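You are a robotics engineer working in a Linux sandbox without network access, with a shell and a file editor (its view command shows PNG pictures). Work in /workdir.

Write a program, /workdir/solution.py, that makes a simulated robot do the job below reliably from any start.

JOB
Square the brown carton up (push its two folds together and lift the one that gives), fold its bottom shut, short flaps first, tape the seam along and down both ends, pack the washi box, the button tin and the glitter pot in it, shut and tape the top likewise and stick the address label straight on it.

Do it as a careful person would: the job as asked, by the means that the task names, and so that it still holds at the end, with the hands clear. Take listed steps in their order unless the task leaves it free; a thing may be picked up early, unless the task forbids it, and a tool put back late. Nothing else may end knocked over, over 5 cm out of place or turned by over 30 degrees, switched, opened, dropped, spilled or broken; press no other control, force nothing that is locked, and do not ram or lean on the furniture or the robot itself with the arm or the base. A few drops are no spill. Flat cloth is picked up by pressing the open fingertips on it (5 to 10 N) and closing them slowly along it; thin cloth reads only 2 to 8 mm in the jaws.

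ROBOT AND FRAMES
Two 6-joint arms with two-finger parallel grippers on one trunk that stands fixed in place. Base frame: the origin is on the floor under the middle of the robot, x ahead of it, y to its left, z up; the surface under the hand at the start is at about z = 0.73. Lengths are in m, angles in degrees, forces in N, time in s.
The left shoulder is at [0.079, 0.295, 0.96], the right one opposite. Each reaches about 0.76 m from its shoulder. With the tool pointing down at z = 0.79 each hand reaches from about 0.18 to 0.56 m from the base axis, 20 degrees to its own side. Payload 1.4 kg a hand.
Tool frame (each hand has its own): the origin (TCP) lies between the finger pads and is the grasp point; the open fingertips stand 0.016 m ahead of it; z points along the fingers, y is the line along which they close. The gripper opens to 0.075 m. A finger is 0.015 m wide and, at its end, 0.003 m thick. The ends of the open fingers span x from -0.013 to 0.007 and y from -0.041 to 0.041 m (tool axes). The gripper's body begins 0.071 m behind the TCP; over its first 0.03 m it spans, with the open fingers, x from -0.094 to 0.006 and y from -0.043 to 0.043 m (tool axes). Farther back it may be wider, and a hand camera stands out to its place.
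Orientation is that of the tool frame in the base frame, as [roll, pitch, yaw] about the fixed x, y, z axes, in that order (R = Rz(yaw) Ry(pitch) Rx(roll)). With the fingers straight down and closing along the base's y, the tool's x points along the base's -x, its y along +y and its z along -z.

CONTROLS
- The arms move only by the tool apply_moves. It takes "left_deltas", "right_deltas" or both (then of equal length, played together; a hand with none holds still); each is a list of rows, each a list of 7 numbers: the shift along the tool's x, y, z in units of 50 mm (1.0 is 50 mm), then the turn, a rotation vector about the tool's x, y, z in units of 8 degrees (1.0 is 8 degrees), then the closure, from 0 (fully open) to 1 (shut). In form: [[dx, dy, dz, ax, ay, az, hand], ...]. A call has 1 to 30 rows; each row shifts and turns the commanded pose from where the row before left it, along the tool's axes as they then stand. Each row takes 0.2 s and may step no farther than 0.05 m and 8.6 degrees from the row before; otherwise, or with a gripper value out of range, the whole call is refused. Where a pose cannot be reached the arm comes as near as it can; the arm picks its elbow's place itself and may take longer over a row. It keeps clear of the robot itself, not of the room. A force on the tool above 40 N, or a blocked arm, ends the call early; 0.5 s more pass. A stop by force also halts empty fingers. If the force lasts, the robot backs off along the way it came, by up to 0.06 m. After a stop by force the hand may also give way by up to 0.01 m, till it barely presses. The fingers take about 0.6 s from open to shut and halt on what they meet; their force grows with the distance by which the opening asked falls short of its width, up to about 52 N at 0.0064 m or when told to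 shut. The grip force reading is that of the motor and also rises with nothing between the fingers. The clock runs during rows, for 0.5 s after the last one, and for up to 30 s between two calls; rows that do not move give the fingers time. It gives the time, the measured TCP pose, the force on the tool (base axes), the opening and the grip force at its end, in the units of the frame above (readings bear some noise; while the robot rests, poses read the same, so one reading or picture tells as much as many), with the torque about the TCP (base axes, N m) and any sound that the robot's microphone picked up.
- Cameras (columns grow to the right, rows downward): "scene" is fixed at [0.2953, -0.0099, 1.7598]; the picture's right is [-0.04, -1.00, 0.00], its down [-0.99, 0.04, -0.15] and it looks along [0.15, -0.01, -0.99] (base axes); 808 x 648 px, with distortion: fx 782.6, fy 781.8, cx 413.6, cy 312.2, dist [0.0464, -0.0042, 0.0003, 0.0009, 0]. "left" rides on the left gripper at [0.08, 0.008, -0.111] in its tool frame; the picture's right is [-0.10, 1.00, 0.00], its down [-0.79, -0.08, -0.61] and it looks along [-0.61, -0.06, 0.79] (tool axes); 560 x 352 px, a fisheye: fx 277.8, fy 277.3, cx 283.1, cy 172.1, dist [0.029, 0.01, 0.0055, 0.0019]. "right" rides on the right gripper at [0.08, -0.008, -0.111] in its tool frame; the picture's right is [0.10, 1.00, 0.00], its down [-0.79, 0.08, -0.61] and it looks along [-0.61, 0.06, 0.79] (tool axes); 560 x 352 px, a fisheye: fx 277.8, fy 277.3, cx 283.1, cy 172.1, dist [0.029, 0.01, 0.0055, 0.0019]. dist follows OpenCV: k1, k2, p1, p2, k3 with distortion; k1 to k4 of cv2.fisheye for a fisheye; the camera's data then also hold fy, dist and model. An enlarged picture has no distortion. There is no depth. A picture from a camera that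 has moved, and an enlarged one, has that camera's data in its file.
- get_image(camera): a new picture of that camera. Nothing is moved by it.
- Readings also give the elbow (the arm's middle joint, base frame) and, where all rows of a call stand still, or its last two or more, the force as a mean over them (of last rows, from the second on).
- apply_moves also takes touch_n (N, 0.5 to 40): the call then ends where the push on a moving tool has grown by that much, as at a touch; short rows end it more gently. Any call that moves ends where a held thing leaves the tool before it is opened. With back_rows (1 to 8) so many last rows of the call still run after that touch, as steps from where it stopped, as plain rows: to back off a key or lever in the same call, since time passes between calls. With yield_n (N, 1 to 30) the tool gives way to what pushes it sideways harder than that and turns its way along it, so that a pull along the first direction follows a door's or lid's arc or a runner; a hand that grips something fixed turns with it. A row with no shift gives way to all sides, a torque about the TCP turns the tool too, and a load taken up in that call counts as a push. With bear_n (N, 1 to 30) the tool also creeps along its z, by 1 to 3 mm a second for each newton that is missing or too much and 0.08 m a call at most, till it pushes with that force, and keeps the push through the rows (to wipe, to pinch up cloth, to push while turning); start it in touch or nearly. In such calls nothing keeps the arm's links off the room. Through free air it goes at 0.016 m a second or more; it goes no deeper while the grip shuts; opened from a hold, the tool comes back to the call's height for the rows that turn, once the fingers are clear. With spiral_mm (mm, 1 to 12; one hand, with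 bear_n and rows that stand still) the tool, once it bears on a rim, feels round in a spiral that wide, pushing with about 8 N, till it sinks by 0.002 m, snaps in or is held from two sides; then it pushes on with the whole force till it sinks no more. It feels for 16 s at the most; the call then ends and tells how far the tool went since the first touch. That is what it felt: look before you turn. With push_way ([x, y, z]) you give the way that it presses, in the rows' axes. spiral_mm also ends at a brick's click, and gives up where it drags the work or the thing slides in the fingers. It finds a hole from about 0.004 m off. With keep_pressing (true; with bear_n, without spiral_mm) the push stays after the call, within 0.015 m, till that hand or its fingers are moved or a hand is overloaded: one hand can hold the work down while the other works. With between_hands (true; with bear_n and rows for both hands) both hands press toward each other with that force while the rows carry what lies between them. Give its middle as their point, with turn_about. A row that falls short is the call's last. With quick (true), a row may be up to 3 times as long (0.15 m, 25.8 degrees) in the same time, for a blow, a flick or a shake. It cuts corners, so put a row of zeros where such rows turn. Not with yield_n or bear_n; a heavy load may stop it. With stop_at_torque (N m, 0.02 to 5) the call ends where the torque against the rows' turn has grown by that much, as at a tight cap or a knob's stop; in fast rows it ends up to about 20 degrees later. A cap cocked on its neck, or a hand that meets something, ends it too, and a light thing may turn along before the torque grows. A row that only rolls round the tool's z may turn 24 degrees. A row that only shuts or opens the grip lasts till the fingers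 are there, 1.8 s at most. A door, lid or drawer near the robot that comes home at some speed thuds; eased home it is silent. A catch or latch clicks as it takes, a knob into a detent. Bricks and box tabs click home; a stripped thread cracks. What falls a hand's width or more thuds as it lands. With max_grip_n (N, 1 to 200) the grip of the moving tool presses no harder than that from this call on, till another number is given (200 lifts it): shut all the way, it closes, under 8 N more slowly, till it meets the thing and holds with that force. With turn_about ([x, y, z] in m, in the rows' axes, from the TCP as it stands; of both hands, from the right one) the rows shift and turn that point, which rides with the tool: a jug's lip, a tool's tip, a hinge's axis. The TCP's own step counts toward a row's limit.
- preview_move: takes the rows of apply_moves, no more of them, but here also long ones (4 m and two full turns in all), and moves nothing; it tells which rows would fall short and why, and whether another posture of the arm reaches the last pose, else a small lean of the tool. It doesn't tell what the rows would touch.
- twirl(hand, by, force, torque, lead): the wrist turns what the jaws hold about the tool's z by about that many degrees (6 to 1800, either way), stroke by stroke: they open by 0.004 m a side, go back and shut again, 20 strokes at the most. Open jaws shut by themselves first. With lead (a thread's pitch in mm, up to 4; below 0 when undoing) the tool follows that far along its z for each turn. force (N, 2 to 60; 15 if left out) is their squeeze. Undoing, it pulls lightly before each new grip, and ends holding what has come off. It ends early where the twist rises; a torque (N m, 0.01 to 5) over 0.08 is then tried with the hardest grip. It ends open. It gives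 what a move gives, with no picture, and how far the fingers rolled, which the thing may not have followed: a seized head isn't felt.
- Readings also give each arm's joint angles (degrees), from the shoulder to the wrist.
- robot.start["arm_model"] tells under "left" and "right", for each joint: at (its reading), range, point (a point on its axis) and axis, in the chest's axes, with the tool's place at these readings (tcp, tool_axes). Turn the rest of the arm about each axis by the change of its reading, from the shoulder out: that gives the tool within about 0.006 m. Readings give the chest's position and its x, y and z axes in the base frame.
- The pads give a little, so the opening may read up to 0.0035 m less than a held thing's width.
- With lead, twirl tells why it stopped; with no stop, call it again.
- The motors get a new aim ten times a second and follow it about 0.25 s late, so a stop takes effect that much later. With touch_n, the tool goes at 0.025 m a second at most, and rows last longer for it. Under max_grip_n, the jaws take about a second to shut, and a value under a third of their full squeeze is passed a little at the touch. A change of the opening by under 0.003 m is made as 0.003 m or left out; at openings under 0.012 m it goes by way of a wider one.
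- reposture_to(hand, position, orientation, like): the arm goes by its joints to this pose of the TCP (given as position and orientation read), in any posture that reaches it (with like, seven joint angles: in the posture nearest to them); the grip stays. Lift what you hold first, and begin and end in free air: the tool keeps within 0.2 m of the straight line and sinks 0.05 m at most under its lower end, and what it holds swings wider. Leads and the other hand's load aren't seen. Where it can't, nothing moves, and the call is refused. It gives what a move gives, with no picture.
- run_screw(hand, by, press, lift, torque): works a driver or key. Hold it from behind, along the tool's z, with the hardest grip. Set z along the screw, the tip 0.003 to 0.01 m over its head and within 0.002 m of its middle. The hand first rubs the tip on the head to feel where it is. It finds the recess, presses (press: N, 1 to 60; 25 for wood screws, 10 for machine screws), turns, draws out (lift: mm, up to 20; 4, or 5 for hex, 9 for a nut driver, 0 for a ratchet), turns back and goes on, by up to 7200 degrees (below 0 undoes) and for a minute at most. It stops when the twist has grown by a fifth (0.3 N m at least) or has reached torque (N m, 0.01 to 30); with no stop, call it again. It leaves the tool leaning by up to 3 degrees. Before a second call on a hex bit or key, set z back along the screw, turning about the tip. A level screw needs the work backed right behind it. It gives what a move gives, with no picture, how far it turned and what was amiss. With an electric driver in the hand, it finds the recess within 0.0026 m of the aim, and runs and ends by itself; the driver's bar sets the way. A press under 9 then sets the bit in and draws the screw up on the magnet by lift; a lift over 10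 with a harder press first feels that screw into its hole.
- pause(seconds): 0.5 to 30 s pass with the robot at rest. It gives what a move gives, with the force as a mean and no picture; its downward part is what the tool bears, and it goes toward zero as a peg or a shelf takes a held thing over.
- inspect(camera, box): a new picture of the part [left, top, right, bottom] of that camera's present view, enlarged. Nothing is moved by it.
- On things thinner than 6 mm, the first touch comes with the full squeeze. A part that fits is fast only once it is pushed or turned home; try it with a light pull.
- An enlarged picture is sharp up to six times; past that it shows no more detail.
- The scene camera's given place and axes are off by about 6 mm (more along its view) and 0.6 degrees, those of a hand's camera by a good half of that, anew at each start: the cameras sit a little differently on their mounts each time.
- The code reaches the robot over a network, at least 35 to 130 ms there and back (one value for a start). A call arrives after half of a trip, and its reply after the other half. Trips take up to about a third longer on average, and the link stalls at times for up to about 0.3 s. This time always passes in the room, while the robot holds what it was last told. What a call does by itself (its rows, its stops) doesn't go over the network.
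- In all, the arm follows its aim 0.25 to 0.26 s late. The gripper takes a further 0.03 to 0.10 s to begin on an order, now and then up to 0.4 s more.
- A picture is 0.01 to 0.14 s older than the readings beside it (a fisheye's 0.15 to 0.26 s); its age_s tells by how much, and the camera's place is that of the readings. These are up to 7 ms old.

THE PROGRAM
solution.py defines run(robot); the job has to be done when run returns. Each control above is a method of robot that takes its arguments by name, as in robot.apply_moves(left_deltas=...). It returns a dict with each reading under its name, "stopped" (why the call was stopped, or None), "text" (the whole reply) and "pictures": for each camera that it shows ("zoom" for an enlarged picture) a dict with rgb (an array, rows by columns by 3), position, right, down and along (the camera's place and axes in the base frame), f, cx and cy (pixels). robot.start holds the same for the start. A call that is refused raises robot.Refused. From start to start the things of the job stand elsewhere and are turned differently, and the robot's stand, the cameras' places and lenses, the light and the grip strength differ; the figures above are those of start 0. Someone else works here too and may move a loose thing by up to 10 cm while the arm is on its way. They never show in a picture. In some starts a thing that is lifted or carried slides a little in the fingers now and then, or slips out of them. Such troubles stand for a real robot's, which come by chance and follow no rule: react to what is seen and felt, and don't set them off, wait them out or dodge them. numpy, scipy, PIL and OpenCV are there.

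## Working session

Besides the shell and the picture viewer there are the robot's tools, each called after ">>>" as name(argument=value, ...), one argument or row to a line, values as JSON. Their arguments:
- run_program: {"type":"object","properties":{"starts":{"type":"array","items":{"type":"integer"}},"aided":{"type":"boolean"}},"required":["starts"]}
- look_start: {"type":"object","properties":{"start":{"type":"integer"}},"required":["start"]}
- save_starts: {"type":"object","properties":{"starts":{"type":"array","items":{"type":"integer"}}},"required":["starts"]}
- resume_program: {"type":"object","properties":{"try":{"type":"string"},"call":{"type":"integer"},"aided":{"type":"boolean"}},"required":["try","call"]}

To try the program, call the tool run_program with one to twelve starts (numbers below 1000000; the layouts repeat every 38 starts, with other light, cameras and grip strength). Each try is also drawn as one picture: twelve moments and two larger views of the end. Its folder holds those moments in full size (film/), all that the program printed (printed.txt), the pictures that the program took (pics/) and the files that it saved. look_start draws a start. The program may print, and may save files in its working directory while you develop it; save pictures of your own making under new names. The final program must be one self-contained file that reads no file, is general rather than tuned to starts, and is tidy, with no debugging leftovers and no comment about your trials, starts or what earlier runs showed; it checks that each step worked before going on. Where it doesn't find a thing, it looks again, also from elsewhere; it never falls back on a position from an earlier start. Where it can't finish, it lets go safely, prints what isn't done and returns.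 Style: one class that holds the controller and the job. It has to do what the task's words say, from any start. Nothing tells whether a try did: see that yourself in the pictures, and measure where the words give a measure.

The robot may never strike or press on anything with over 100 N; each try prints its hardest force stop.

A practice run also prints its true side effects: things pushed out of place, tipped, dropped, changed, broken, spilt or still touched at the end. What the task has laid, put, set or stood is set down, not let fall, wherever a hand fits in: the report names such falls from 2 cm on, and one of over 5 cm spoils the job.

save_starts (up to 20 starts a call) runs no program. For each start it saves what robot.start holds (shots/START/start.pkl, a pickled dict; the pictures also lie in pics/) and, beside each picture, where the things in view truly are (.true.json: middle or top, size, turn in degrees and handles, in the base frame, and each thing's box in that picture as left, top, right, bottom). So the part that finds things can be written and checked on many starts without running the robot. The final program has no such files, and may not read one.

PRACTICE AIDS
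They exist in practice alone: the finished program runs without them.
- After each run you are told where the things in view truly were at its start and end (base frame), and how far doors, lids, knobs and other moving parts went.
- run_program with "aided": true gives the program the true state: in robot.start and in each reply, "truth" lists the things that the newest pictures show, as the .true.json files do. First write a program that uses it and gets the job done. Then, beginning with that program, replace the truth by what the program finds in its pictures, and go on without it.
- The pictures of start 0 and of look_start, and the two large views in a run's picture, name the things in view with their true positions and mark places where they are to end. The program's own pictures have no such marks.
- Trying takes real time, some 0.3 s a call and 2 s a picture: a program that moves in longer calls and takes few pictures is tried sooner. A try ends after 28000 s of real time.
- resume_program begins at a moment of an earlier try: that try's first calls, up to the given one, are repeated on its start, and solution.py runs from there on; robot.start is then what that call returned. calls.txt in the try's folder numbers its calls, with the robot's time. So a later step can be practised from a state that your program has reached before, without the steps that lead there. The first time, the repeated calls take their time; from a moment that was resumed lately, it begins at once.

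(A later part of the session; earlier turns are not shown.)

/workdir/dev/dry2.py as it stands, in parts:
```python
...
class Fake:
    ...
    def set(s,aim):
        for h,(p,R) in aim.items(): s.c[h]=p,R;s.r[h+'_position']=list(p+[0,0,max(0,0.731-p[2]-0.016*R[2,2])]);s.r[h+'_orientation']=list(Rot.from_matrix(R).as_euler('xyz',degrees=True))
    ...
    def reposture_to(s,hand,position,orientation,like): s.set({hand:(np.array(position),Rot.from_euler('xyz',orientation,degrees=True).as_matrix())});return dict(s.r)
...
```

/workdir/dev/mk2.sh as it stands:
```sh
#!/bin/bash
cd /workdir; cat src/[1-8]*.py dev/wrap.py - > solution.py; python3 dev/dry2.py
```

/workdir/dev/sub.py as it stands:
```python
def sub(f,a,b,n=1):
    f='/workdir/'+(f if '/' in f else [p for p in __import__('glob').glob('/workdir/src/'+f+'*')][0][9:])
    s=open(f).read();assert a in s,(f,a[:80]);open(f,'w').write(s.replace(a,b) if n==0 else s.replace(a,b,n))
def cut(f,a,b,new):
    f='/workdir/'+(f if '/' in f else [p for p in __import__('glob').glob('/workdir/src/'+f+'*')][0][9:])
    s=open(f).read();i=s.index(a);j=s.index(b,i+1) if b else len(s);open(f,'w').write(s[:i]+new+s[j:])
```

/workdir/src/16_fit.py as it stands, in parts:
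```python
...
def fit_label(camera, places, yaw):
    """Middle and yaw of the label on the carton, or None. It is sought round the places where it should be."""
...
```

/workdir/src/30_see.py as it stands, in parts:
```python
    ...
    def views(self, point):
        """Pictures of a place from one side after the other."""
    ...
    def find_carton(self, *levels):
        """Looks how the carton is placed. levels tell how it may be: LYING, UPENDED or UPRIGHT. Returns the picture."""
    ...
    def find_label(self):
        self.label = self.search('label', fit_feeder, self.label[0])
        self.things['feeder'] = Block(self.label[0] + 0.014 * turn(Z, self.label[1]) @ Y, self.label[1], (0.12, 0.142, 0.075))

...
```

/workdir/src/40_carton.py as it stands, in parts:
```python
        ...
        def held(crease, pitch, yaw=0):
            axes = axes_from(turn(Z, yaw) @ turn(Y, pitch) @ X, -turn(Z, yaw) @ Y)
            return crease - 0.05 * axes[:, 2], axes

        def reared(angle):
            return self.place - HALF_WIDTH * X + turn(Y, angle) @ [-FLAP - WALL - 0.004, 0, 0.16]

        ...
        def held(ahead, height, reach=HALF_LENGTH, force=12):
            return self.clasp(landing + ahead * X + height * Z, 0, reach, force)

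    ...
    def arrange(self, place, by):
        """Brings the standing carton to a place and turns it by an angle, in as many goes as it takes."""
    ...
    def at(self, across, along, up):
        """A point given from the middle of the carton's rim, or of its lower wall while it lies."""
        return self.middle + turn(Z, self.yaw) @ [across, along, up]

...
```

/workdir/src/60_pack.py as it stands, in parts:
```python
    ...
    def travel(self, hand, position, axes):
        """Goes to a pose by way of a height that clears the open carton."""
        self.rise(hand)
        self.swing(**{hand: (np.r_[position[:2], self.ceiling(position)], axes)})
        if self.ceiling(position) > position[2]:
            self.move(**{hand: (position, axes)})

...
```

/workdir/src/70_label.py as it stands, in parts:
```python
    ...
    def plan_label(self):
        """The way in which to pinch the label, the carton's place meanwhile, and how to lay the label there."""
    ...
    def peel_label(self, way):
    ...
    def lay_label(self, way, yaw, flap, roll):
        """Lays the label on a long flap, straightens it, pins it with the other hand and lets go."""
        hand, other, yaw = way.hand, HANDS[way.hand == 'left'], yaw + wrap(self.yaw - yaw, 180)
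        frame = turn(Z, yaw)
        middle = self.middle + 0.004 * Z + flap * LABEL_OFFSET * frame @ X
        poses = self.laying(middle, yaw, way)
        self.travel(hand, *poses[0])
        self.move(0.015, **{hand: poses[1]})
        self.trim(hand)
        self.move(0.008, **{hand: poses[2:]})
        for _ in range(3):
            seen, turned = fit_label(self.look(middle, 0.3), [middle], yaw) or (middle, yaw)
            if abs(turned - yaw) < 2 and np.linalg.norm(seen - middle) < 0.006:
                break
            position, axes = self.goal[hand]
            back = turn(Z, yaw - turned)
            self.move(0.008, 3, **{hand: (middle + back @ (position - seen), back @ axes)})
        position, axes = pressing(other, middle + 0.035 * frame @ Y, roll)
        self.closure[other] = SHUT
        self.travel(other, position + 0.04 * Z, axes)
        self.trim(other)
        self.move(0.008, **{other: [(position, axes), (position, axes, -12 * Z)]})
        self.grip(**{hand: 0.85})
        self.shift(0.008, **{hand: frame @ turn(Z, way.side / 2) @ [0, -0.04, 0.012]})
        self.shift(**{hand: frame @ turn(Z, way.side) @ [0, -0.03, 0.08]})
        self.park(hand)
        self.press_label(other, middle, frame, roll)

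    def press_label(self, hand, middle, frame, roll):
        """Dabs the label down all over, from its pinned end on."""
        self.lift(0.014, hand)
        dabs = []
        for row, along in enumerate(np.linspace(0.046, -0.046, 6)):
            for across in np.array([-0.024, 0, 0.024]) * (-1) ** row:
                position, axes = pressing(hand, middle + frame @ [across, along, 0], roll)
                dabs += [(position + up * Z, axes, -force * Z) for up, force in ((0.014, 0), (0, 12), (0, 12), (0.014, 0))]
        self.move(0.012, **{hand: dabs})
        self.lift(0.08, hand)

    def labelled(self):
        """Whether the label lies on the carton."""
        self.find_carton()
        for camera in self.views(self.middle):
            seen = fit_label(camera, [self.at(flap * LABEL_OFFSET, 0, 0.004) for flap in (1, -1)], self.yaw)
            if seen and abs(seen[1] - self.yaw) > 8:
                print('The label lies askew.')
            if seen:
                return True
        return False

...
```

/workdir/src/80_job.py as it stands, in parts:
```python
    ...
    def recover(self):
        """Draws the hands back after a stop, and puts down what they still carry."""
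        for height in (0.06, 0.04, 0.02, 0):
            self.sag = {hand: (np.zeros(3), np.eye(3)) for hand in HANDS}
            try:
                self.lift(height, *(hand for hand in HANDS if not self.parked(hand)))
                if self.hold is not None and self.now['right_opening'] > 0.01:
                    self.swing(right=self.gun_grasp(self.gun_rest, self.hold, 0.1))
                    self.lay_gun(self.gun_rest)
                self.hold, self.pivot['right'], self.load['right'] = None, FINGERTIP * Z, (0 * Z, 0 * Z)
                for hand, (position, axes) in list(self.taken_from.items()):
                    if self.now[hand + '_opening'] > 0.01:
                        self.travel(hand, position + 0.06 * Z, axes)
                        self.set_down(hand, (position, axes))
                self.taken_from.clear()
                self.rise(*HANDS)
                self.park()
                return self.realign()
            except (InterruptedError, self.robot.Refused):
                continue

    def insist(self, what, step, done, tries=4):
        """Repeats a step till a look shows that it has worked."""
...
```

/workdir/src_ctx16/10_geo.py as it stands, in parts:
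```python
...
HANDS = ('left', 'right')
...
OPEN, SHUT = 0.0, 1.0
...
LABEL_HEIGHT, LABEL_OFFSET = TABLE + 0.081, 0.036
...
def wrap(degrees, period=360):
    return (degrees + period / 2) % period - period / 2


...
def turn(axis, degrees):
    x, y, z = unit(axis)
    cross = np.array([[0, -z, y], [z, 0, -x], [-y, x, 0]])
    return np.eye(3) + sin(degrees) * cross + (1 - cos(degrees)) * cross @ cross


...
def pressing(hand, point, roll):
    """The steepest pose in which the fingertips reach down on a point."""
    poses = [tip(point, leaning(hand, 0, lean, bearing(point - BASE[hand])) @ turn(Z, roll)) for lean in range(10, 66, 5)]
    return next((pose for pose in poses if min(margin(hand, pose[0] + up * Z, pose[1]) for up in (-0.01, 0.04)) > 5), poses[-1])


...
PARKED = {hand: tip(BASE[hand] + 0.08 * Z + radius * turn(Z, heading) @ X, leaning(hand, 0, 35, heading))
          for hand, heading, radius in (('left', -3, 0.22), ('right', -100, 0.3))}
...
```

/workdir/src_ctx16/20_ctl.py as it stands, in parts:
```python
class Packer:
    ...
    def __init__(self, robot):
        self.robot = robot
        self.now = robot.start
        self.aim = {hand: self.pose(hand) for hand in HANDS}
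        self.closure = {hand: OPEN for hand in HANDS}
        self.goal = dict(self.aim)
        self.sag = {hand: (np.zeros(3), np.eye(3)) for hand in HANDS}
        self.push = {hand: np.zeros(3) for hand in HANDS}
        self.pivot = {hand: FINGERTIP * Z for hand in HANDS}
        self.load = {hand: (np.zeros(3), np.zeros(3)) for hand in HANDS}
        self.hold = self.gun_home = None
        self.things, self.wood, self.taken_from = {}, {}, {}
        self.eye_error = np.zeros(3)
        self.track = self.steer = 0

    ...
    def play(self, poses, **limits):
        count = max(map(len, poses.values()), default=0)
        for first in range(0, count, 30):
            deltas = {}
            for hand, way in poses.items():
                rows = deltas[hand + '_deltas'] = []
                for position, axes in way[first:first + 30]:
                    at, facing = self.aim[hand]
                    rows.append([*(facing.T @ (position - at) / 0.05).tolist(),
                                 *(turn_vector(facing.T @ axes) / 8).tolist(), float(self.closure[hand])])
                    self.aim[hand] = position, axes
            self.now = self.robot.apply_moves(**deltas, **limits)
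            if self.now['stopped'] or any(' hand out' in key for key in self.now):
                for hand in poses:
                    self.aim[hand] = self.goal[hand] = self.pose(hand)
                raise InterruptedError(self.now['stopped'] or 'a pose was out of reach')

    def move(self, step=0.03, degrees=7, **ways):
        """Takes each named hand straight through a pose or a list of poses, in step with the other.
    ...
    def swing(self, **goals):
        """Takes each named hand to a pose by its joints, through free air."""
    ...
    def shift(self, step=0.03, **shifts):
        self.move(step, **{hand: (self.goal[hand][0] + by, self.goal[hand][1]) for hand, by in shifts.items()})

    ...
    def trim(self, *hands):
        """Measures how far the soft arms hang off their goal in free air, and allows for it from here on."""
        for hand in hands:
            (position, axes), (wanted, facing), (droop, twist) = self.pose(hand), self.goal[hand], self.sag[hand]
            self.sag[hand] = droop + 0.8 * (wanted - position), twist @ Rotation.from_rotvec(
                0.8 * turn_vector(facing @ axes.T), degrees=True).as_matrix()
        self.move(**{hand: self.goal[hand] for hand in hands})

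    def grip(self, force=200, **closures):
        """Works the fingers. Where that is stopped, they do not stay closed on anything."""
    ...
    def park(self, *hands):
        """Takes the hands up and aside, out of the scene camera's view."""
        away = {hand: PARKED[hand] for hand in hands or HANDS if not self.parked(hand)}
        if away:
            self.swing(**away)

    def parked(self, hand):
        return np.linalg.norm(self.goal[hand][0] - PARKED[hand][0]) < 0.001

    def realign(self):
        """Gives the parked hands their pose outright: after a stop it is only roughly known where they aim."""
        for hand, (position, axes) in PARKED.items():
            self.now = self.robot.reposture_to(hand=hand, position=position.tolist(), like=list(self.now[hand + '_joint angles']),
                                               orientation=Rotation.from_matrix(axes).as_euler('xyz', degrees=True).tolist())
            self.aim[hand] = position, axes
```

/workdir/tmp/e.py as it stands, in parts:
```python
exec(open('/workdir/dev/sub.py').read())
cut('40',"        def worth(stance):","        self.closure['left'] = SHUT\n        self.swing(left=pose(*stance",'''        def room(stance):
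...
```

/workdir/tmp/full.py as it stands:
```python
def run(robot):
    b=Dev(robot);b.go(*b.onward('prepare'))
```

```bash
cd /workdir && cat src/40_carton.py
```

```text
    # The carton

    def plant(self, hand):
        """Lowers the fingertips in small steps till they lag behind their aim or bear on something."""
        least, free = np.inf, self.now[hand + '_contact_force'][2]
        for _ in range(16):
            self.shift(**{hand: -0.003 * Z})
            lag = self.lag(hand)[2]
            if lag - least > 0.004 or self.now[hand + '_contact_force'][2] > min(free, 4) + 13:
                return self.tip_of(hand)[2]
            least = min(least, lag + 0.001)
        raise InterruptedError('the fingertips did not meet the table')

    def fork(self):
        """Parts the right hand's fingers: the outer one is to push the fold, the inner one keeps it from climbing."""
        self.closure['right'], self.pivot['right'] = 1 - FORK / SPAN, FINGERTIP * Z - FORK / 2 * Y

    def catch_fold(self, spot, along):
        """Pushes the right hand's fingertip from a spot against the fold. False where it passes over it."""
        axes = self.goal['right'][1]
        self.move(right=[self.reaching('right', spot - 0.01 * along + up * Z, axes) for up in (0.03, 0)])
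        for _ in range(2):
            self.shift(right=0.005 * along)
            self.trim('right')
        reach = (self.tip_of('left') - self.tip_of('right')) @ along - 2 * (HALF_LENGTH + HALF_WIDTH) + 0.035
        self.shift(0.005, right=reach * along)
        return self.lag('right') @ along < -0.01

    def raise_fold(self, along, most):
        """Presses the folds together and lifts the right one.

        Returns 0 where the carton has opened, 1 where it stayed flat and -1 where the finger slipped over it."""
        def station(angle, force):
            raised = start['right'] + 0.16 * ((1 - cos(angle)) * along + (sin(angle) - sin(2)) * Z)
            return {'left': (*tip(start['left'], self.goal['left'][1]), -0.75 * force * along),
                    'right': (*self.reaching('right', raised, self.goal['right'][1]), force * along)}

        start = {hand: self.tip_of(hand) - self.lag(hand) * Z for hand in HANDS}
        for angle, force in ((2, 10), (5, 12), (8, 0.8 * most), (9, most), (14, 16), (22, 13), (32, 9), (45, 5)):
            start['left'][2] += np.clip((self.now['left_contact_force'][2] - 11) / 4000, -0.001, 0.003)
            self.move(0.008, 3, **station(angle, force))
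            apart = (self.lag('left') - self.lag('right')) @ along
            if apart < -0.03 and angle > 14:
                raise InterruptedError('the finger slipped off the half open carton')
            if not -0.03 < apart < 0.015:
                self.through([station(lower, 0) for lower in np.linspace(angle, 8, 3)], 0.012)
                return np.sign(apart)
        return 0

    def slide_flat(self, place):
        """Draws the flat carton to a place under two fingertips."""
        def station(middle, yaw, up):
            return {hand: tip(middle + turn(Z, yaw) @ [-0.03, along, 0] + up * Z, leaning(hand, 12, 18))
                    for hand, along in (('left', 0.04), ('right', -0.19))}

        middle, yaw = self.middle, self.yaw
        self.closure.update(left=SHUT, right=SHUT)
        self.swing(**station(middle, yaw, 0.16))
        self.move(**station(middle, yaw, 0.035))
        self.trim(*HANDS)
        self.move(**station(middle, yaw, 0.022))
        depth = {hand: self.plant(hand) - TABLE for hand in HANDS}
        self.move(0.012, **{hand: [(*station(middle + (place - middle) * part, yaw * (1 - part), depth[hand])[hand], -9 * Z)
                                   for part in (0, 0.33, 0.67, 1)] for hand in HANDS})
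        self.shift(0.012, **{hand: -self.lag(hand) * [1, 1, 0] for hand in HANDS})
        self.lift(0.12, *HANDS)

    def stop_fold(self, gap):
        """Plants the left fingertips a gap away from the carton's left fold. Returns how far across the carton they stand."""
        def pose(across, lean, forward, roll, up=0):
            return tip(self.at(across, HALF_LENGTH + gap, up), leaning('left', lean, forward, self.yaw) @ turn(Z, roll))

        def room(stance):
            tube = distance(balls(*pose(*stance), SHUT), Block(self.at(0, gap, 0.16), self.yaw, (0.256, 0.23))) - HAND_BALLS[:, 3]
            return (min(clearance(*pose(*stance), self.others('carton'), SHUT), tube[6:].min() + 0.015,
                        (margin('left', *pose(*stance)) - 3) / 300, 0.018) - abs(np.subtract(stance, (0, 32, 8, 0))) @ [0.04, 1e-4, 1e-4, 1e-4])

        stance = max(product((0, -0.025, 0.025), (24, 32, 40), (8, 20, 32), (0, -15, -30)), key=room)
        self.closure['left'] = SHUT
        self.swing(left=pose(*stance, 0.16))
        self.move(left=pose(*stance, 0.028))
        self.trim('left')
        self.shift(left=-0.01 * Z)
        self.plant('left')
        return stance[0]

    def open_tube(self, across):
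        """Opens the flat carton half way, trying the fold at several heights. Returns where its lower right fold is."""
        spot, along, axes = self.at(across, -0.287, 0), turn(Z, self.yaw) @ Y, leaning('right', 20, 0, self.yaw)
        self.closure['right'] = SHUT
        self.swing(right=tip(spot + 0.16 * Z, axes))
        self.move(right=tip(spot + 0.028 * Z, axes))
        self.trim('right')
        self.shift(right=-0.014 * Z)
        spot[2] = self.plant('right') + 0.012 + 0.16 * sin(self.shear - 5) * (self.shear > 9)
        self.lift(0.04, 'right')
        self.fork()
        for attempt in range(8):
            higher = self.raise_fold(along, min(19 + 2 * attempt, 25)) if self.catch_fold(spot, along) else -1
            if not higher:
                return self.tip_of('right') - self.lag('right') - 0.16 * sin(45) * (Z - along)
            spot[2] += higher * max(0.0025 - 0.0005 * attempt, 0.001)
        raise InterruptedError('the carton did not open')

    def square_up(self, gap):
        """Opens the carton into a tube and bends it past square, so that it springs back to nearly square."""
        def wall(angle):
            return 0.16 * (sin(angle) * Z - cos(angle) * along)

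        def corner(angle, squeeze=0, press=0):
            part, lean = (np.interp(angle, [45, 85], ends) for ends in ([1, 0.94], [20, 32]))
            return (*self.reaching('right', hinge + part * wall(angle), leaning('right', lean, 5, self.yaw)),
                    squeeze * along - press * unit(wall(angle)))

        def on_top(angle, press=0, inboard=0.11, up=0):
            return (*tip(flat(hinge) + wall(angle) + inboard * along + (stop[2] + 0.007 + up) * Z, leaning('left', 34, 25, self.yaw)),
                    -press * unit(wall(angle)))

        along, across = turn(Z, self.yaw) @ Y, self.stop_fold(gap)
        stop = self.tip_of('left')
        if self.shear < 20:
            hinge = self.open_tube(across)
        else:
            self.fork()
            hinge = self.at(across, gap - HALF_LENGTH - 0.008, -0.006)
            position, axes, _ = corner(self.shear)
            position = position - (gap + 0.012) * along
            self.swing(right=(position + 0.06 * Z, axes))
            self.trim('right')
            self.move(0.012, right=[(position, axes)] + [corner(angle, 4) for angle in np.linspace(self.shear, 58, 3)])
        self.move(0.012, right=[corner(58, 4), corner(72, 3, 1), corner(85, 1, 4), corner(95, 0, 5)])
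        self.move(left=[(*tip(stop + aside * along + up * Z, self.goal['left'][1]), 0 * Z) for aside, up in ((0.015, 0.03), (0.025, 0.09), (0.05, 0.12))]
                  + [on_top(95, 0, 0.26, 0.03), on_top(95, up=0.03)])
        self.move(0.008, left=on_top(95, 10))
        stages = ((105, 10), (115, 9), (125, 6), (135, 3))
        self.move(0.012, left=[on_top(*stage) for stage in stages], right=[corner(angle, 0, 4) for angle, _ in stages])
        self.wait(15)
        self.move(0.015, left=[on_top(angle, 3) for angle in (120, 105, 92)], right=[corner(angle, 0, 3) for angle in (120, 105, 92)])
        self.move(0.015, left=on_top(90, up=0.05), right=(corner(88)[0] + 0.05 * Z, *corner(88)[1:]))
        self.pivot['right'] = FINGERTIP * Z

    def stand_up(self):
        """Takes the lying tube by its upper flap and rears it onto its far end."""
        def held(crease, pitch, yaw=0):
            axes = axes_from(turn(Z, yaw) @ turn(Y, pitch) @ X, -turn(Z, yaw) @ Y)
            return crease - 0.05 * axes[:, 2], axes

        def reared(angle):
            return self.place - HALF_WIDTH * X + turn(Y, angle) @ [-FLAP - WALL - 0.004, 0, 0.16]

        crease, yaw = self.at(-WALL / 2, -0.16 * cos(self.shear), 0.16 * sin(self.shear) + 0.004), self.yaw
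        ahead, axes = turn(Z, yaw) @ X, held(crease, 28, yaw)[1]
        mouth = crease - 0.047 * ahead + 0.01 * Z
        self.closure['right'] = OPEN
        steep = held(crease, np.interp(crease[0], [0.35, 0.41], [45, 28]), yaw)[1]
        self.swing(right=(mouth - 0.065 * ahead + 0.1 * Z, steep))
        self.move(right=(mouth - 0.065 * ahead + 0.005 * Z, steep))
        self.trim('right')
        self.move(0.012, right=(mouth, axes))
        self.grip(20, right=SHUT)
        self.move(0.015, right=[held(crease + 0.05 * Z - 0.03 * ahead, 42, yaw)] + [
            held(reared(angle), pitch) for angle, pitch in ((30, 55), (45, 68), (60, 80), (75, 82), (90, 82))])
        self.grip(right=0.5)
        self.shift(right=-0.065 * self.goal['right'][1][:, 2])

    def clasp(self, axle, yaw, reach, force=0):
        """Poses of both hands, their fingertips facing each other along an axle."""
        along = turn(Z, yaw) @ Y
        axes = {hand: leaning(hand, 40, 12, 0.8 * yaw) if SIDE[hand] * yaw > 0
                else leaning(hand, 40 + 0.15 * abs(yaw), 12 + 0.45 * abs(yaw)) for hand in HANDS}
        return {hand: (*tip(axle + SIDE[hand] * reach * along, axes[hand]), -SIDE[hand] * force * along) for hand in HANDS}

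    def through(self, stations, step=0.02):
        return self.move(step, **{hand: [station[hand] for station in stations] for hand in HANDS})

    def turn_over(self, landing):
        """Lifts the carton between the fingertips so that its bottom swings down, and rolls it onto the table."""
        def held(ahead, height, reach=HALF_LENGTH, force=12):
            return self.clasp(landing + ahead * X + height * Z, 0, reach, force)

        axle = self.at(-0.018, 0, -0.081)
        self.closure.update(left=SHUT, right=SHUT)
        self.swing(**self.clasp(axle + 0.13 * Z, self.yaw, HALF_LENGTH + 0.05))
        self.move(**self.clasp(axle, self.yaw, HALF_LENGTH + 0.03))
        self.trim(*HANDS)
        self.through([self.clasp(axle + up * Z, self.yaw, HALF_LENGTH, force) for up, force in ((0, 0), (0, 12), (0.075, 12))], 0.008)
        self.through([held(-0.08, 0.17), held(-0.085, 0.148)], 0.012)
        self.wait(1.5)
        self.through([held(-0.045, 0.126), held(-0.005, 0.102), held(0.018, 0.078), held(0.018, 0.078, force=0)], 0.008)
        self.expect_carton(landing)
        self.through([held(0.018, 0.08, HALF_LENGTH + 0.035, 0), held(0.018, 0.21, HALF_LENGTH + 0.05, 0)])

    def slide(self, place, by):
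        """Takes the standing carton between the fingertips, draws it to a place and turns it.

        Returns the angle by which it was turned, which the reach of the arms may keep below the one asked."""
        grip = wrap(self.yaw + np.clip(by, -16, 16), 90) - np.clip(by, -16, 16)
        half = HALF_LENGTH if abs(wrap(grip - self.yaw, 180)) < 45 else HALF_WIDTH
        by = np.clip(grip + by, -48, 48) - grip
        middle, clear = self.middle - 0.028 * Z, 0.065 + 0.045 * cos(self.flaps.min())
        way = (place - middle) * [1, 1, 0]
        self.closure.update(left=SHUT, right=SHUT)
        self.swing(**self.clasp(middle + clear * Z, grip, half + 0.035))
        self.move(**self.clasp(middle, grip, half + 0.028))
        self.trim(*HANDS)
        self.move(0.012, **self.clasp(middle, grip, half - 0.01))
        self.through([self.clasp(middle + way * part, grip + by * part, half - 0.01) for part in np.linspace(0.2, 1, 5)]
                     + [self.clasp(middle + way, grip + by, half + 0.025)], 0.012)
        self.expect_carton(place)
        self.move(**self.clasp(middle + way + clear * Z, grip + by, half + 0.03))
        return by

    def arrange(self, place, by):
        """Brings the standing carton to a place and turns it by an angle, in as many goes as it takes."""
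        for _ in range(8):
            if abs(by) < 8 and np.linalg.norm((self.middle - place)[:2]) < 0.022:
                return
            before = self.yaw
            asked = self.slide(place, by)
            self.find_carton()
            by -= asked + wrap(self.yaw - before - asked, 180)
        raise RuntimeError('the carton could not be brought into place')

    def at(self, across, along, up):
        """A point given from the middle of the carton's rim, or of its lower wall while it lies."""
        return self.middle + turn(Z, self.yaw) @ [across, along, up]

    def spread_long_flaps(self):
        """Bends the long flaps a little outward, so that the short ones pass between them."""
        def station(across, up):
            return {'left': tip(self.at(-across, 0.03, up), leaning('left', 38, 0, self.yaw)),
                    'right': tip(self.at(across, 0.03, up), leaning('right', 30, 25, self.yaw))}

        self.closure.update(left=SHUT, right=SHUT)
        self.swing(left=tip(self.at(-0.055, 0.11, 0.12), leaning('left', 38, 0)),
                   right=tip(self.at(0.04, -0.08, 0.12), leaning('right', 30, 25)))
        self.through([station(0.05, 0.11), station(0.05, 0.06)])
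        self.through([station(0.106, 0.06), station(0.05, 0.06), station(0.05, 0.11)], 0.012)

    def fold_short_flaps(self):
        def station(angle, radius=0.06):
            return {hand: tip(self.at(0, SIDE[hand] * (0.111 - radius * sin(angle)), radius * cos(angle)),
                              leaning(hand, 28, 15)) for hand in HANDS}

        self.closure.update(left=SHUT, right=SHUT)
        self.swing(**station(-30, 0.11))
        self.move(**station(-35))
        self.trim(*HANDS)
        self.through([station(angle) for angle in range(-20, 41, 15)], 0.012)
        if (self.lag('left') - self.lag('right')) @ turn(Z, self.yaw) @ Y > 0.05:
            self.through([station(-35), station(-30, 0.11)])
            raise InterruptedError('the short flaps are jammed')
        self.through([station(angle) for angle in range(55, 131, 15)], 0.012)
        self.wait(5)
        self.through([station(angle) for angle in (100, 70, 40)] + [station(20, 0.12)])

    def fold_long_flaps(self):
        """The right hand holds the short flaps down till the near flap covers them, then fetches the far one."""
        def near(angle, radius=0.066, force=0, lean=0):
            return (*tip(self.at(radius * sin(angle) - 0.086, 0.058, radius * cos(angle)), leaning('left', 32, lean, self.yaw)),
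                    force * turn(Z, self.yaw) @ [cos(angle), 0, -sin(angle)])

        def tilting():
            return [near(-19, 0.061), near(-6, 0.052), near(20, 0.05), near(56, 0.056)]

        def closing():
            return [near(60, 0.062, 2), near(68, force=4), near(78, force=6), near(92, force=9), near(92, 0.06, 9, 28)]

        def far(angle, radius=0.06, force=0):
            axes = leaning('right', 35, np.interp(angle, [20, 90], [24, 10]), self.yaw)
            return (*tip(self.at(0.086 - radius * sin(angle), 0.03, radius * cos(angle)), axes),
                    force * turn(Z, self.yaw) @ [-cos(angle), 0, -sin(angle)])

        bar, ahead = slanting('right', 50, 10, self.yaw), turn(Z, self.yaw) @ X
        self.closure.update(left=SHUT, right=SHUT)
        if self.flaps[3] > 35:
            self.swing(left=near(-21, 0.14), right=far(20, 0.11))
            self.move(0.012, left=near(-28, 0.085), right=[far(50), far(92, 0.05, 12)])
            self.move(0.008, left=tilting() + closing())
        else:
            if self.flaps[2] > 35:
                self.swing(left=near(20, 0.11))
                self.move(0.012, left=near(50))
            else:
                self.swing(left=near(-21, 0.14), right=tip(self.at(0.03, 0.052, 0.12), bar))
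                self.trim(*HANDS)
                self.move(0.015, left=near(-28, 0.085), right=tip(self.at(0.034, 0.052, -0.022), bar))
                self.middle = self.middle + max(self.lag('right') @ ahead, 0) * (self.level == UPENDED) * ahead
                self.move(0.008, left=tilting(), right=[(*self.goal['right'], -force * ahead) for force in (0, 0, 1, 2)])
                self.move(right=(*tip(self.at(0.04, 0, 0.12), bar), 0 * Z))
            self.swing(right=far(0, 0.13))
            self.move(right=[far(-18, 0.12), far(-36, 0.072), far(-18)])
            self.move(0.008, left=closing(), right=[far(-6, force=2), far(0, force=3), far(0, force=2), far(-3)])
            pull = 3
            for angle, force in ((15, 1), (35, 3), (50, 4), (62, 5), (76, 6), (92, 8)):
                position, axes, push = far(angle, np.interp(angle, [15, 50, 76], [0.06, 0.044, 0.052]), force)
                self.move(0.012, right=(position, axes, push - pull * min(1.4 * cos(angle), 1) * ahead))
                pull = np.clip(pull + 250 * self.lag('right') @ ahead, 0, 12)
        self.wait(10)
        self.move(left=near(25, 0.1, lean=15), right=far(20, 0.11))
```

```bash
cd /workdir && cat src/50_tape.py src/60_pack.py; cat dev/sub.py
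```

```text
    # The tape gun

    def gun_grasp(self, gun, hold, up=0, back=0):
        """The pose that holds the lying gun by its handle. hold gives the tool's axes in those of the gun."""
        return gun.handle + turn(Z, gun.yaw) @ (GUN_GRIP - back * X) + up * Z, turn(Z, gun.yaw) @ hold

    def best_hold(self, *places, back=0):
        """A hold with which the right hand reaches the gun at each of these places, or None."""
        def worth(hold):
            poses = [self.gun_grasp(place, hold, up, back) for place in places for up in (0, 0.08)]
            return min(min(margin('right', *pose), 500 * clearance(*pose, self.others()), 8) for pose in poses)

        leans = (25, 10, 35, -5, -20, -33, -45)[:7 if back else 5]
        hold = max((turn(Y, -lean) @ turn(Z, roll) @ DOWN for roll in (0, 180) for lean in leans), key=worth)
        return hold if worth(hold) > 0 else None

    def gun_lies_at(self, place):
        return (np.linalg.norm(self.gun.handle - place.handle) < 0.03 and abs(wrap(self.gun.yaw - place.yaw)) < 12
                and self.gun.stance == place.stance)

    def grip_gun(self, hold, back=0, force=200):
        """Closes the fingers on the gun's handle, so far back from the usual spot."""
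        expected = self.gun
        self.closure['right'] = OPEN
        self.travel('right', *self.gun_grasp(expected, hold, 0.08, back))
        self.trim('right')
        seen = fit_gun(self.glance('right'), expected)
        self.gun = seen or expected
        if not (seen and self.gun_lies_at(expected)):
            raise InterruptedError('the tape gun is not where it was')
        self.gun_home = self.gun_home or seen
        self.move(0.015, right=[self.gun_grasp(seen, hold, up, back) for up in (0.05, self.gun_rest.handle[2] - seen.handle[2])])
        self.grip(force, right=SHUT)
        if abs(self.now['right_opening'] - HANDLE_WIDTH) > 0.006:
            self.grip(right=OPEN)
            raise InterruptedError('the fingers missed the handle of the tape gun')

    def take_gun(self, hold):
        self.grip_gun(hold)
        self.hold, self.load['right'] = hold, (hold.T @ (GUN_MIDDLE - GUN_GRIP), GUN_WEIGHT * Z)
        self.shift(0.015, right=0.05 * Z)

    def skim(self, pose):
        """Carries the gun to a pose by the arm's joints, low over the table and without swinging out to the left."""
        outline = (GUN_OUTLINE - GUN_GRIP) @ self.hold
        way = [tool_pose('right', angles) for angles in np.linspace(*(joints('right', *end)[0] for end in (self.goal['right'], pose)), 7)]
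        bounds = np.array([(0, position[1] + (outline @ axes[1]).max(), position[2] + (outline @ axes[2]).min()) for position, axes in way])
        wanted = np.linspace(bounds[0], bounds[-1], 7)
        wanted[1:-1, 1] = np.minimum(bounds[1:-1, 1], wanted[:, 1].max() - 0.015)
        self.sag['right'] = 0 * Z, np.eye(3)
        self.move(0.045, 8, right=[(position + shift, axes) for (position, axes), shift in zip(way, wanted - bounds)][1:])

    def lay_gun(self, place):
        self.pivot['right'] = FINGERTIP * Z
        self.skim(self.gun_grasp(place, self.hold, 0.045))
        self.trim('right')
        self.move(0.008, right=self.gun_grasp(place, self.hold, 0.005))
        self.load['right'] = 0 * Z, 0 * Z
        self.move(0.004, 2, right=self.gun_grasp(place, self.hold))
        self.grip(right=OPEN)
        self.gun, self.hold = place, None
        self.shift(right=0.12 * Z)

    def turn_gun_over(self, hold):
        """Lifts the gun loosely by the end of its handle till it hangs, and lowers it onto its other side."""
        def propped(nose, angle, up=0):
            return self.gun_grasp(self.gun_rest, other, 0.25 * sin(angle) + up, 0.27 * cos(angle) - nose)

        other = CARRYING_HOLD if hold[0, 0] > 0 else TAPING_HOLD
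        self.grip_gun(hold, HANDLE_END, 15)
        position, axes = self.goal['right']
        inward = flat(BASE['right'] - position)
        self.move(0.012, right=(position + 0.29 * Z + inward * max(1 - 0.4 / np.linalg.norm(inward), 0), axes))
        self.swing(right=propped(0.05, 90, 0.04))
        self.wait(2)
        self.move(0.01, right=[propped(*stage) for stage in ((0.05, 90), (0.05, 70), (0.05, 50), (0.07, 35), (0.14, 15), (0.205, 0))])
        self.grip(right=OPEN)
        self.gun = self.gun_rest
        self.lift(0.12, 'right')

    def draw_gun(self):
        """Presses on the gun's roll, and tips the gun over where it stands on edge or else draws it into reach."""
        roll, plate = gun_point(self.gun, GUN_ROLL), -gun_axes(self.gun)[:, 2]
        if abs(plate[2]) < 0.5:
            by = 0.08 * plate * (1 if roll[0] + 0.15 * plate[0] > self.edge and distance(roll + 0.12 * plate, self.things['leaflet']) else -1)
            self.drag('right', roll + ROLL_RADIUS * Z, by, 0, 5)
        else:
            by = np.array([max(0.36 - self.gun.handle[0], self.edge + 0.08 - roll[0]), -0.6 - self.gun.handle[1], 0])
            self.drag('right', roll + 0.025 * Z, by, 0, 16)
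        self.gun = self.gun._replace(handle=self.gun.handle + by)

    def bring_gun(self, place):
        """Sees to it that the gun lies at a place, the right way up."""
        def carry():
            if self.gun.stance == 'flat' and (hold := self.best_hold(self.gun, place)) is not None:
                self.take_gun(hold)
                self.lay_gun(place)
            elif self.gun.stance == 'flipped' and (hold := self.best_hold(self.gun, back=HANDLE_END)) is not None:
                self.turn_gun_over(hold)
            else:
                self.draw_gun()

        def there():
            self.find_gun()
            return self.gun_lies_at(place)

        if not there():
            self.insist('moving the tape gun', carry, there, 10)

    def roller_at(self, across, along, up):
        """The tool pose that puts the middle of the hanging gun's roller at a point by the seam."""
        gun = turn(Z, self.yaw) @ turn(X, 20) @ axes_from(-X, -Z)
        return self.at(across, along, up) + gun @ (GUN_GRIP - ROLLER), gun @ TAPING_HOLD

    def hold_down(self):
        """Presses both long flaps shut under the open left fingers, and looks how far the carton has swayed."""
        axes = slanting('left', 48, -1, self.yaw) @ turn(Z, 180)
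        self.closure['left'] = OPEN
        self.swing(left=tip(self.at(0, 0.07, 0.1), axes), right=PARKED['right'])
        self.move(left=tip(self.at(0, 0.07, 0.06), axes))
        self.trim('left')
        self.move(0.008, left=tip(self.at(0, 0.07, 0.03), axes))
        for force in (20, 25, 30):
            self.move(0.008, left=(*tip(self.at(0, 0.07, 0), axes), -force * Z))
            if self.now['left_contact_force'][2] > 19:
                break
        self.middle, self.yaw = fit_held_carton(self.look(self.middle, 0.45), self.middle, self.yaw, self.level)

    def roller_reading(self):
        """Where the roller is read to be, from the middle of the carton's rim."""
        return (self.tip_of('right') - self.middle) @ turn(Z, self.yaw)

    def roll(self, along, up, inward=0, down=0, step=0.005):
        """Takes the roller to a point, pushing with these forces, and steers it back toward its track."""
        push = inward * turn(Z, self.yaw) @ Y - down * Z
        self.move(step, right=(*self.roller_at(self.track + self.steer, along, up), push))
        self.steer += 0.4 * (self.track - self.roller_reading()[0]) * (inward > 0)

    def roll_up_end(self):
        """Rolls up the carton's end and over its edge. Returns where along the seam the roller met the end."""
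        end = -HALF_LENGTH - ROLLER_RADIUS
        self.skim(self.roller_at(0, end - 0.05, TABLE + 0.05 - self.level))
        self.move(right=self.roller_at(self.track, end - 0.035, -0.058))
        self.trim('right')
        self.steer = -0.003
        self.roll(end, -0.058, 12, step=0.008)
        self.roll(end, -0.024, 12)
        end = self.roller_reading()[1] - 0.011
        for up in np.arange(-0.014, 0.025, 0.006):
            self.roll(end, up, 9)
            if self.roller_reading()[1] > end + 0.028:
                return end
        raise InterruptedError('the roller did not get over the edge')

    def roll_along_seam(self, end):
        """Presses the roller onto the seam, rolls it back nearly to the edge and then on past the middle."""
        self.steer = 0.007
        self.roll(end + 0.035, self.roller_reading()[2], step=0.012)
        self.roll(end + 0.035, ROLLER_RADIUS - 0.004, 3, 12, 0.008)
        top = np.clip(self.roller_reading()[2], 0, 0.02) - 0.004
        for along in np.arange(0.027, 0.005, -0.005):
            if self.roller_reading()[1] > end + 0.03:
                self.roll(end + along, top, 3, 12)
        for along in np.linspace(end + 0.06, 0.025, 4):
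            self.steer -= 0.003
            self.roll(along, top, 3, 12, 0.007)
            if self.lag('right')[2] < -0.012:
                raise InterruptedError('the roller ran off the carton')

    def tape_half(self):
        """Rolls tape up the right end of the carton and along the seam past the middle, then tears it off."""
        self.hold_down()
        self.take_gun(TAPING_HOLD)
        self.pivot['right'] = TAPING_HOLD.T @ (ROLLER - GUN_GRIP)
        self.roll_along_seam(self.roll_up_end())
        self.move(0.015, right=[(*self.roller_at(0, 0.02, 0.04), 0 * Z), self.roller_at(0, -0.02, 0.1)])
        self.move(right=[self.roller_at(0, -HALF_LENGTH - aside, up) for aside, up in (
            (-0.06, 0.045), (0.03, 0.045), (0.062, 0), (0.062, TABLE + 0.05 - self.level))])
        self.lay_gun(self.gun_rest)
        self.lift(0.1, 'left')

    def half_taped(self):
        """Whether tape runs without a gap up the right end and along the shut seam to its middle."""
        def cover(camera, start, end):
            way = np.arange(start, end, 0.002)
            points = grid(np.arange(-0.06, 0.061, 0.002), np.maximum(way, 0) - HALF_LENGTH, np.minimum(way, 0))
            return tape_cover(camera, self.middle + points @ turn(Z, self.yaw).T)

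        scene = self.find_carton()
        side = self.peek('right', self.at(0, -HALF_LENGTH, -0.01), self.at(-0.01, -HALF_LENGTH - 0.16, 0.11))
        return cover(side, -0.036, 0.026) > 0.92 and max(cover(camera, 0.015, HALF_LENGTH) for camera in (side, scene)) > 0.95

    # The goods

    def others(self, name=None):
        return [block for other, block in self.things.items() if other != name]

    def grasp(self, thing, yaw, lean):
        """The pose that takes a thing by its sides, the camera toward yaw + 180 and lowered by the lean."""
        length, width, height = thing.size
        offset = [0.45 * (width - length), 0, FINGERTIP * cos(lean) - 0.011 - 0.2 * height]
        return thing.top + turn(Z, yaw) @ offset, leaning('left', 0, lean, yaw)

    def best_grasp(self, hand, name, thing, leans):
        """Worth, yaw and lean of the best way to take a thing. The worth is below zero where there is none."""
        def worth(yaw, lean):
            position, axes = self.grasp(thing, yaw, lean)
            reach = min(margin(hand, position + up * Z, axes) for up in (0, 0.07)) - 2
            return reach if reach < -8 else min(1.5 * reach, 1000 * clearance(position, axes, blocks) - 5, 20) * (1 - abs(lean) / 150)

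        blocks = self.others(name)
        yaws = range(-180, 180, 6) if thing.size[0] == thing.size[1] else (thing.yaw, thing.yaw + 180)
        return max((worth(yaw, lean), yaw, lean) for yaw in yaws for lean in leans)

    def best_reach(self, name, thing):
        """Worth, yaw, lean and hand of the best way to take a thing from afar."""
        return max((*self.best_grasp(hand, name, thing, (20, 29, 36, 42, 47)), hand) for hand in HANDS)

    def take(self, hand, name, yaw, lean):
        """Lifts a thing a little. False where it turns out to lie elsewhere."""
        thing = self.things[name]
        position, axes = self.grasp(thing, yaw, lean)
        self.closure[hand] = OPEN
        self.travel(hand, position + 0.065 * Z, axes)
        self.trim(hand)
        seen = fit_thing(self.glance(hand), name, thing.top, 0.12)
        if not seen:
            raise InterruptedError(f'the {name} is not where it was')
        if np.linalg.norm(seen.top - thing.top) > 0.025 or abs(wrap(seen.yaw - thing.yaw, 180)) > 12:
            self.things[name] = seen
            return False
        self.move(0.012, **{hand: [(position + seen.top - thing.top + up * Z, axes) for up in (0.045, 0)]})
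        self.grip(12, **{hand: SHUT})
        self.taken_from[hand] = self.goal[hand]
        self.shift(0.015, **{hand: 0.07 * Z})
        if min(abs(self.now[hand + '_opening'] - width) for width in GOODS[name]) > 0.007:
            raise InterruptedError(f'the fingers missed the {name}')
        return True

    def travel(self, hand, position, axes):
        """Goes to a pose by way of a height that clears the open carton."""
        self.rise(hand)
        self.swing(**{hand: (np.r_[position[:2], self.ceiling(position)], axes)})
        if self.ceiling(position) > position[2]:
            self.move(**{hand: (position, axes)})

    def rise(self, *hands):
        for hand in hands:
            height = self.ceiling(self.goal[hand][0]) - self.goal[hand][0][2]
            if height > 0:
                self.lift(height, hand)

    def ceiling(self, position):
        near = distance(np.r_[position[:2], TABLE], self.things['carton'])
        return max(position[2], np.interp(near, [0.1, 0.2], [self.things['carton'].top[2] + 0.07, 0.9]), 0.9)

    def set_down(self, hand, pose):
        """Lowers a held thing from a little above a pose, lets go of it and draws the hand up."""
        self.move(0.015, **{hand: (pose[0] + 0.02 * Z, pose[1])})
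        self.trim(hand)
        self.move(0.006, **{hand: (pose[0] - 0.002 * Z, pose[1])})
        self.grip(**{hand: max(1 - (self.now[hand + '_opening'] + 0.013) / SPAN, OPEN)})
        del self.taken_from[hand]
        self.shift(0.015, **{hand: 0.055 * Z})

    def free_spot(self, hand, name, lean):
        """Where a hand at this lean can put a thing so that the right hand can take it for the carton."""
        best = 0, None, None
        for x in self.place[0] + np.arange(-0.05, 0.11, 0.035):
            for y in np.arange(-0.145, -0.04, 0.02):
                for yaw in range(-120, 121, 30):
                    spot = Block(np.array([x, y, TABLE + GOODS[name][2]]), yaw, GOODS[name])
                    position, axes = self.grasp(spot, yaw, lean)
                    worth = min(1.5 * margin(hand, position + 0.07 * Z, axes) - 3, 1.5 * margin(hand, position, axes) - 3,
                                1000 * clearance(position, axes, self.others(name)) - 5, 25,
                                1000 * min(distance(spot.top, block) for block in self.others(name)) - 500 * spot.size[0] - 15)
                    if worth > best[0]:
                        worth = min(worth, self.best_grasp('right', name, spot, [SLOTS[name][2]])[0])
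                        best = max(best, (worth, spot, yaw), key=lambda choice: choice[0])
        return best[1:]

    def bring_near(self, hand, name, yaw, lean):
        """Moves a thing to where the right hand reaches it with the fingers down."""
        spot, turned = self.free_spot(hand, name, lean)
        if spot is None:
            raise RuntimeError(f'there is no room for the {name} beside the carton')
        if self.take(hand, name, yaw, lean):
            position, axes = self.grasp(spot, turned, lean)
            self.travel(hand, position + 0.06 * Z, axes)
            self.set_down(hand, (position, axes))
            self.things[name] = spot

    def drag(self, hand, top, by, roll, force):
        """Presses the fingertips on the top of a thing and draws it along."""
        position, axes = pressing(hand, top, roll)
        self.closure[hand] = SHUT
        self.travel(hand, position + 0.03 * Z, axes)
        self.trim(hand)
        self.move(0.008, **{hand: [(position, axes)] + [(*pressing(hand, top + part * by, roll), -force * Z) for part in (0, 0.33, 0.67, 1)]})
        self.move(**{hand: (*pressing(hand, top + by + 0.05 * Z, roll), 0 * Z)})

    def finger_way(self, hand, roll, start, end):
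        """Poses in which the shut fingers come up to a point on a thing's side and push it to another."""
        way, poses = unit(end - start), []
        for point in np.linspace(start - 0.015 * way, end, 4):
            axes = pressing(hand, point - 0.025 * way, roll)[1]
            overhang = PUSH_DEPTH * max(way @ axes[:, 2] / axes[2, 2], 0)
            poses.append(tip(point - (0.007 + overhang) * way, axes))
        return poses

    def pushes(self, name, thing):
        """The pushes that a hand can give a thing, each as hand and poses, with the thing as it would lie afterwards."""
        def room(push):
            hand, poses = push
            return min(min(clearance(*pose, blocks, SHUT), margin(hand, *pose) / 200, (pose[1][:, 0] @ way[:, 0] + 0.45) / 20,
                           -0.02 * pose[1][2, 2]) for pose in poses)

        (length, width, _), blocks, mat = thing.size, self.others(name), feeder_parts(*self.label)[0]
        straight = product(range(0, 360, 90 if length > width else 30), [0], (0.035, 0.06))
        turning = product((90, 270) if length > width else (), (0.03, -0.03), [0.045])
        for heading, aside, far in (*straight, *turning):
            way = turn(Z, thing.yaw + heading)
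            side = thing.top + way @ [-(width if heading % 180 else length) / 2, aside, -PUSH_DEPTH]
            moved = self.resting(thing._replace(yaw=thing.yaw - 1300 * aside), thing.top + (far - 0.75 * abs(aside)) * way[:, 0])
            spine = moved.top + np.outer([-0.5, 0, 0.5], (length - width) * turn(Z, moved.yaw) @ X)
            if (min(distance(spine, block).min() for block in blocks) > width / 2 + 0.012 and moved.top[0] > self.edge + 0.09
                    and distance(flat(moved.top), mat) >= min(distance(flat(thing.top), mat), length / 2)):
                push = max(((hand, self.finger_way(hand, roll, side, side + far * way[:, 0])) for hand in HANDS for roll in (-90, 0, 90)), key=room)
                if room(push) > 0:
                    yield push, moved

    def plan_push(self, name):
        """The first of a few pushes that bring a thing to where a hand can take it, or None."""
        plans = [(0, self.things[name], None)]
        for _ in range(4):
            plans = sorted(((self.best_reach(name, moved)[0], moved, first or push) for _, thing, first in plans
                            for push, moved in self.pushes(name, thing)), key=lambda plan: -plan[0])[:4] or plans
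            if plans[0][0] > 8:
                break
        return plans[0][2]

    def draw_near(self, name, hand, poses):
        """Pushes a thing that no hand can take a stretch nearer."""
        self.closure[hand] = SHUT
        self.travel(hand, poses[0][0] + 0.04 * Z, poses[0][1])
        self.trim(hand)
        self.move(0.008, **{hand: poses + poses[-2:-1]})
        self.rise(hand)
        self.find_thing(name)

    def put_in(self, name, yaw):
        """Takes a thing with the right hand and sets it on the carton's floor."""
        across, along, lean = SLOTS[name]

        def over(across, along, up):
            spot = Block(self.at(across, along, 0) * [1, 1, 0] + (FLOOR + GOODS[name][2] + up) * Z, 0, GOODS[name])
            return self.grasp(spot, self.yaw - 90, lean)

        entry = 0.8 * along - 0.007
        if not self.take('right', name, yaw, lean):
            return False
        self.travel('right', *over(0, entry, 0.19))
        self.trim('right')
        self.move(0.02, right=[over(0, entry, 0.08), over(across, along, 0.065)])
        self.set_down('right', over(across, along, 0))
        self.move(0.02, right=[over(0, entry, 0.08), over(0, entry, 0.19)])
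        return True

    def is_packed(self, name):
        """Looks into the carton for a thing."""
        camera = self.peek('right', self.at(0, 0, -WALL), self.at(0, -0.03, 0.27))
        seen = fit_thing(camera, name, np.r_[self.middle[:2], FLOOR + GOODS[name][2]], HALF_LENGTH, True)
        return bool(seen) and distance(seen.top, self.things['carton']) == 0

    def advance(self, name):
        """Takes a thing one step toward the carton. True where that step has put it in."""
        thing = self.things[name]
        worth, yaw, _ = self.best_grasp('right', name, thing, [SLOTS[name][2]])
        if worth > 3:
            return self.put_in(name, yaw)
        worth, yaw, lean, hand = self.best_reach(name, thing)
        if worth < 1 and (push := self.plan_push(name)):
            self.draw_near(name, *push)
        elif worth > -8:
            self.bring_near(hand, name, yaw, lean)
        else:
            raise RuntimeError(f'the {name} is out of reach')
        return False

    def pack(self, name):
        for _ in range(16):
            try:
                self.find_carton()
                if not self.advance(name):
                    self.rise(*HANDS)
                    continue
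            except InterruptedError:
                self.recover()
                self.find_carton()
            if not self.is_packed(name):
                self.find_thing(name)
                if distance(self.things[name].top, self.things['carton']) > 0:
                    continue
            del self.things[name]
            return
        raise RuntimeError(f'the {name} is not in the carton')
def sub(f,a,b,n=1):
    f='/workdir/'+(f if '/' in f else [p for p in __import__('glob').glob('/workdir/src/'+f+'*')][0][9:])
    s=open(f).read();assert a in s,(f,a[:80]);open(f,'w').write(s.replace(a,b) if n==0 else s.replace(a,b,n))
def cut(f,a,b,new):
    f='/workdir/'+(f if '/' in f else [p for p in __import__('glob').glob('/workdir/src/'+f+'*')][0][9:])
    s=open(f).read();i=s.index(a);j=s.index(b,i+1) if b else len(s);open(f,'w').write(s[:i]+new+s[j:])
```

```bash
cd /workdir && cat > tmp/e1.py <<'EOF'
exec(open('/workdir/dev/sub.py').read())
sub('20',"""            if self.now['stopped'] or any(' hand out' in key for key in self.now):
""","""            shortfalls = [text for key, text in self.now.items() if ' hand out' in key]
            self.adrift.update(HANDS if shortfalls or self.now['stopped'] else ())
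            if self.now['stopped'] or any(count > 1 or 'short by 0.0 m' not in text for text in shortfalls):
""")
sub('20',"""        self.hold = self.gun_home = None
""","""        self.adrift = set()
        self.hold = self.gun_home = None
""")
cut('20',"""        if away:
            self.swing(**away)
""",None,"""        if away:
            self.swing(**away)
        for hand in sorted(self.adrift.intersection(hands or HANDS)):
            self.realign(hand)

    def parked(self, hand):
        return np.linalg.norm(self.goal[hand][0] - PARKED[hand][0]) < 0.001

    def realign(self, hand):
        \"\"\"Gives a parked hand its pose outright: after a stop it is only roughly known where it aims.\"\"\"
        self.aim[hand] = position, axes = PARKED[hand]
        self.adrift.remove(hand)
        self.now = self.robot.reposture_to(hand=hand, position=position.tolist(), like=list(self.now[hand + '_joint angles']),
                                           orientation=Rotation.from_matrix(axes).as_euler('xyz', degrees=True).tolist())
""")
sub('80',"""                self.park()
                return self.realign()
""","""                return self.park()
""")
sub('40',"""        self.move(0.015, right=[held(crease + 0.05 * Z - 0.03 * ahead, 42, yaw)] + [
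            held(reared(angle), pitch) for angle, pitch in ((30, 55), (45, 68), (60, 80), (75, 82), (90, 82))])
        self.grip(right=0.5)
        self.shift(right=-0.065 * self.goal['right'][1][:, 2])
""","""        try:
            self.move(0.015, right=[held(crease + 0.05 * Z - 0.03 * ahead, 42, yaw)] + [
                held(reared(angle), pitch) for angle, pitch in ((30, 55), (45, 68), (60, 80), (75, 82), (90, 82))])
        finally:
            self.grip(right=0.5)
            self.shift(right=-0.065 * self.goal['right'][1][:, 2])
""")
cut('70',"""    def labelled(self):""",None,'''    def find_laid_label(self):
        """The middle and yaw of the label on the carton, or None."""
        self.find_carton()
        for camera in self.views(self.middle):
            seen = fit_label(camera, [self.at(flap * LABEL_OFFSET, 0, 0.004) for flap in (1, -1)], self.yaw)
            if seen:
                return seen
        return None

    def stick_label(self):
        def attempt():
            if self.laid_label:
                middle, yaw = self.laid_label
                hand = HANDS[int(middle[1] < 0)]
                self.pin_label(hand, middle, turn(Z, yaw), 0)
                return self.press_label(hand, middle, turn(Z, yaw), 0)
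            self.find_label()
            way, place, (yaw, *laying) = self.plan_label()
            for spot in (self.place, place):
                self.arrange(spot, wrap(yaw - self.yaw, 180))
            self.find_label()
            self.peel_label(way)
            return self.lay_label(way, yaw, *laying)

        def stuck():
            self.laid_label = self.find_laid_label()
            self.label_pressed &= bool(self.laid_label)
            return self.label_pressed

        self.insist('sticking the label on', attempt, stuck)
        if abs(self.laid_label[1] - self.yaw) > 8:
            print('The label lies askew.')
''')
sub('70',"""        position, axes = pressing(other, middle + 0.035 * frame @ Y, roll)
        self.closure[other] = SHUT
        self.travel(other, position + 0.04 * Z, axes)
        self.trim(other)
        self.move(0.008, **{other: [(position, axes), (position, axes, -12 * Z)]})
""","""        self.pin_label(other, middle, frame, roll)
""")
sub('70',"""    def press_label(self, hand""","""    def pin_label(self, hand, middle, frame, roll):
        position, axes = pressing(hand, middle + 0.035 * frame @ Y, roll)
        self.closure[hand] = SHUT
        self.travel(hand, position + 0.04 * Z, axes)
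        self.trim(hand)
        self.move(0.008, **{hand: [(position, axes), (position, axes, -12 * Z)]})

    def press_label(self, hand""")
sub('70',"""        self.move(0.012, **{hand: dabs})
""","""        self.move(0.012, **{hand: dabs})
        self.label_pressed = True
""")
sub('20',"self.hold = self.gun_home = None\n","self.hold = self.gun_home = self.laid_label = None\n        self.label_pressed = False\n")
EOF
python3 tmp/e1.py; export OMP_NUM_THREADS=1; time dev/mk2.sh < tmp/full.py; S=30 python3 dev/dry2.py | tail -8
```

```text
eased call 35 right 4 [ 23.  63.  14.  96.  93. -67.] 1.014
eased call 38 right 6 [ 24.  56.  14. 100.  95. -66.] 1.027
eased call 107 right 8 [  -2.   48.   26.  105.   74. -104.] 0.994
eased call 167 right 8 [  -2.   48.   26.  105.   74. -104.] 0.994
eased call 174 left 6 [43. 85. 14. 44. 72. 54.] 1.028
eased call 174 left 6 [43. 85. 14. 44. 72. 54.] 1.028
eased call 175 right 5 [-36.  83.  14.  98.  51. -36.] 1.036
eased call 175 right 19 [-37.  70.  14. 112.  51. -38.] 1.114
eased call 236 right 10 [-36.  73.  14. 102.  45. -32.] 1.058
label left 0 0 20 -1 [ 470 -150] [215.   1.  70.]
dry ok 418 calls 857 s
draw washi box
[624 291 764]
draw washi box
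[624 291 764]
draw washi box
[624 291 764]
STOP the washi box is not in the carton
dry ok 312 calls 664 s
real	0m29.423s
user	0m28.457s
sys	0m0.500s
```

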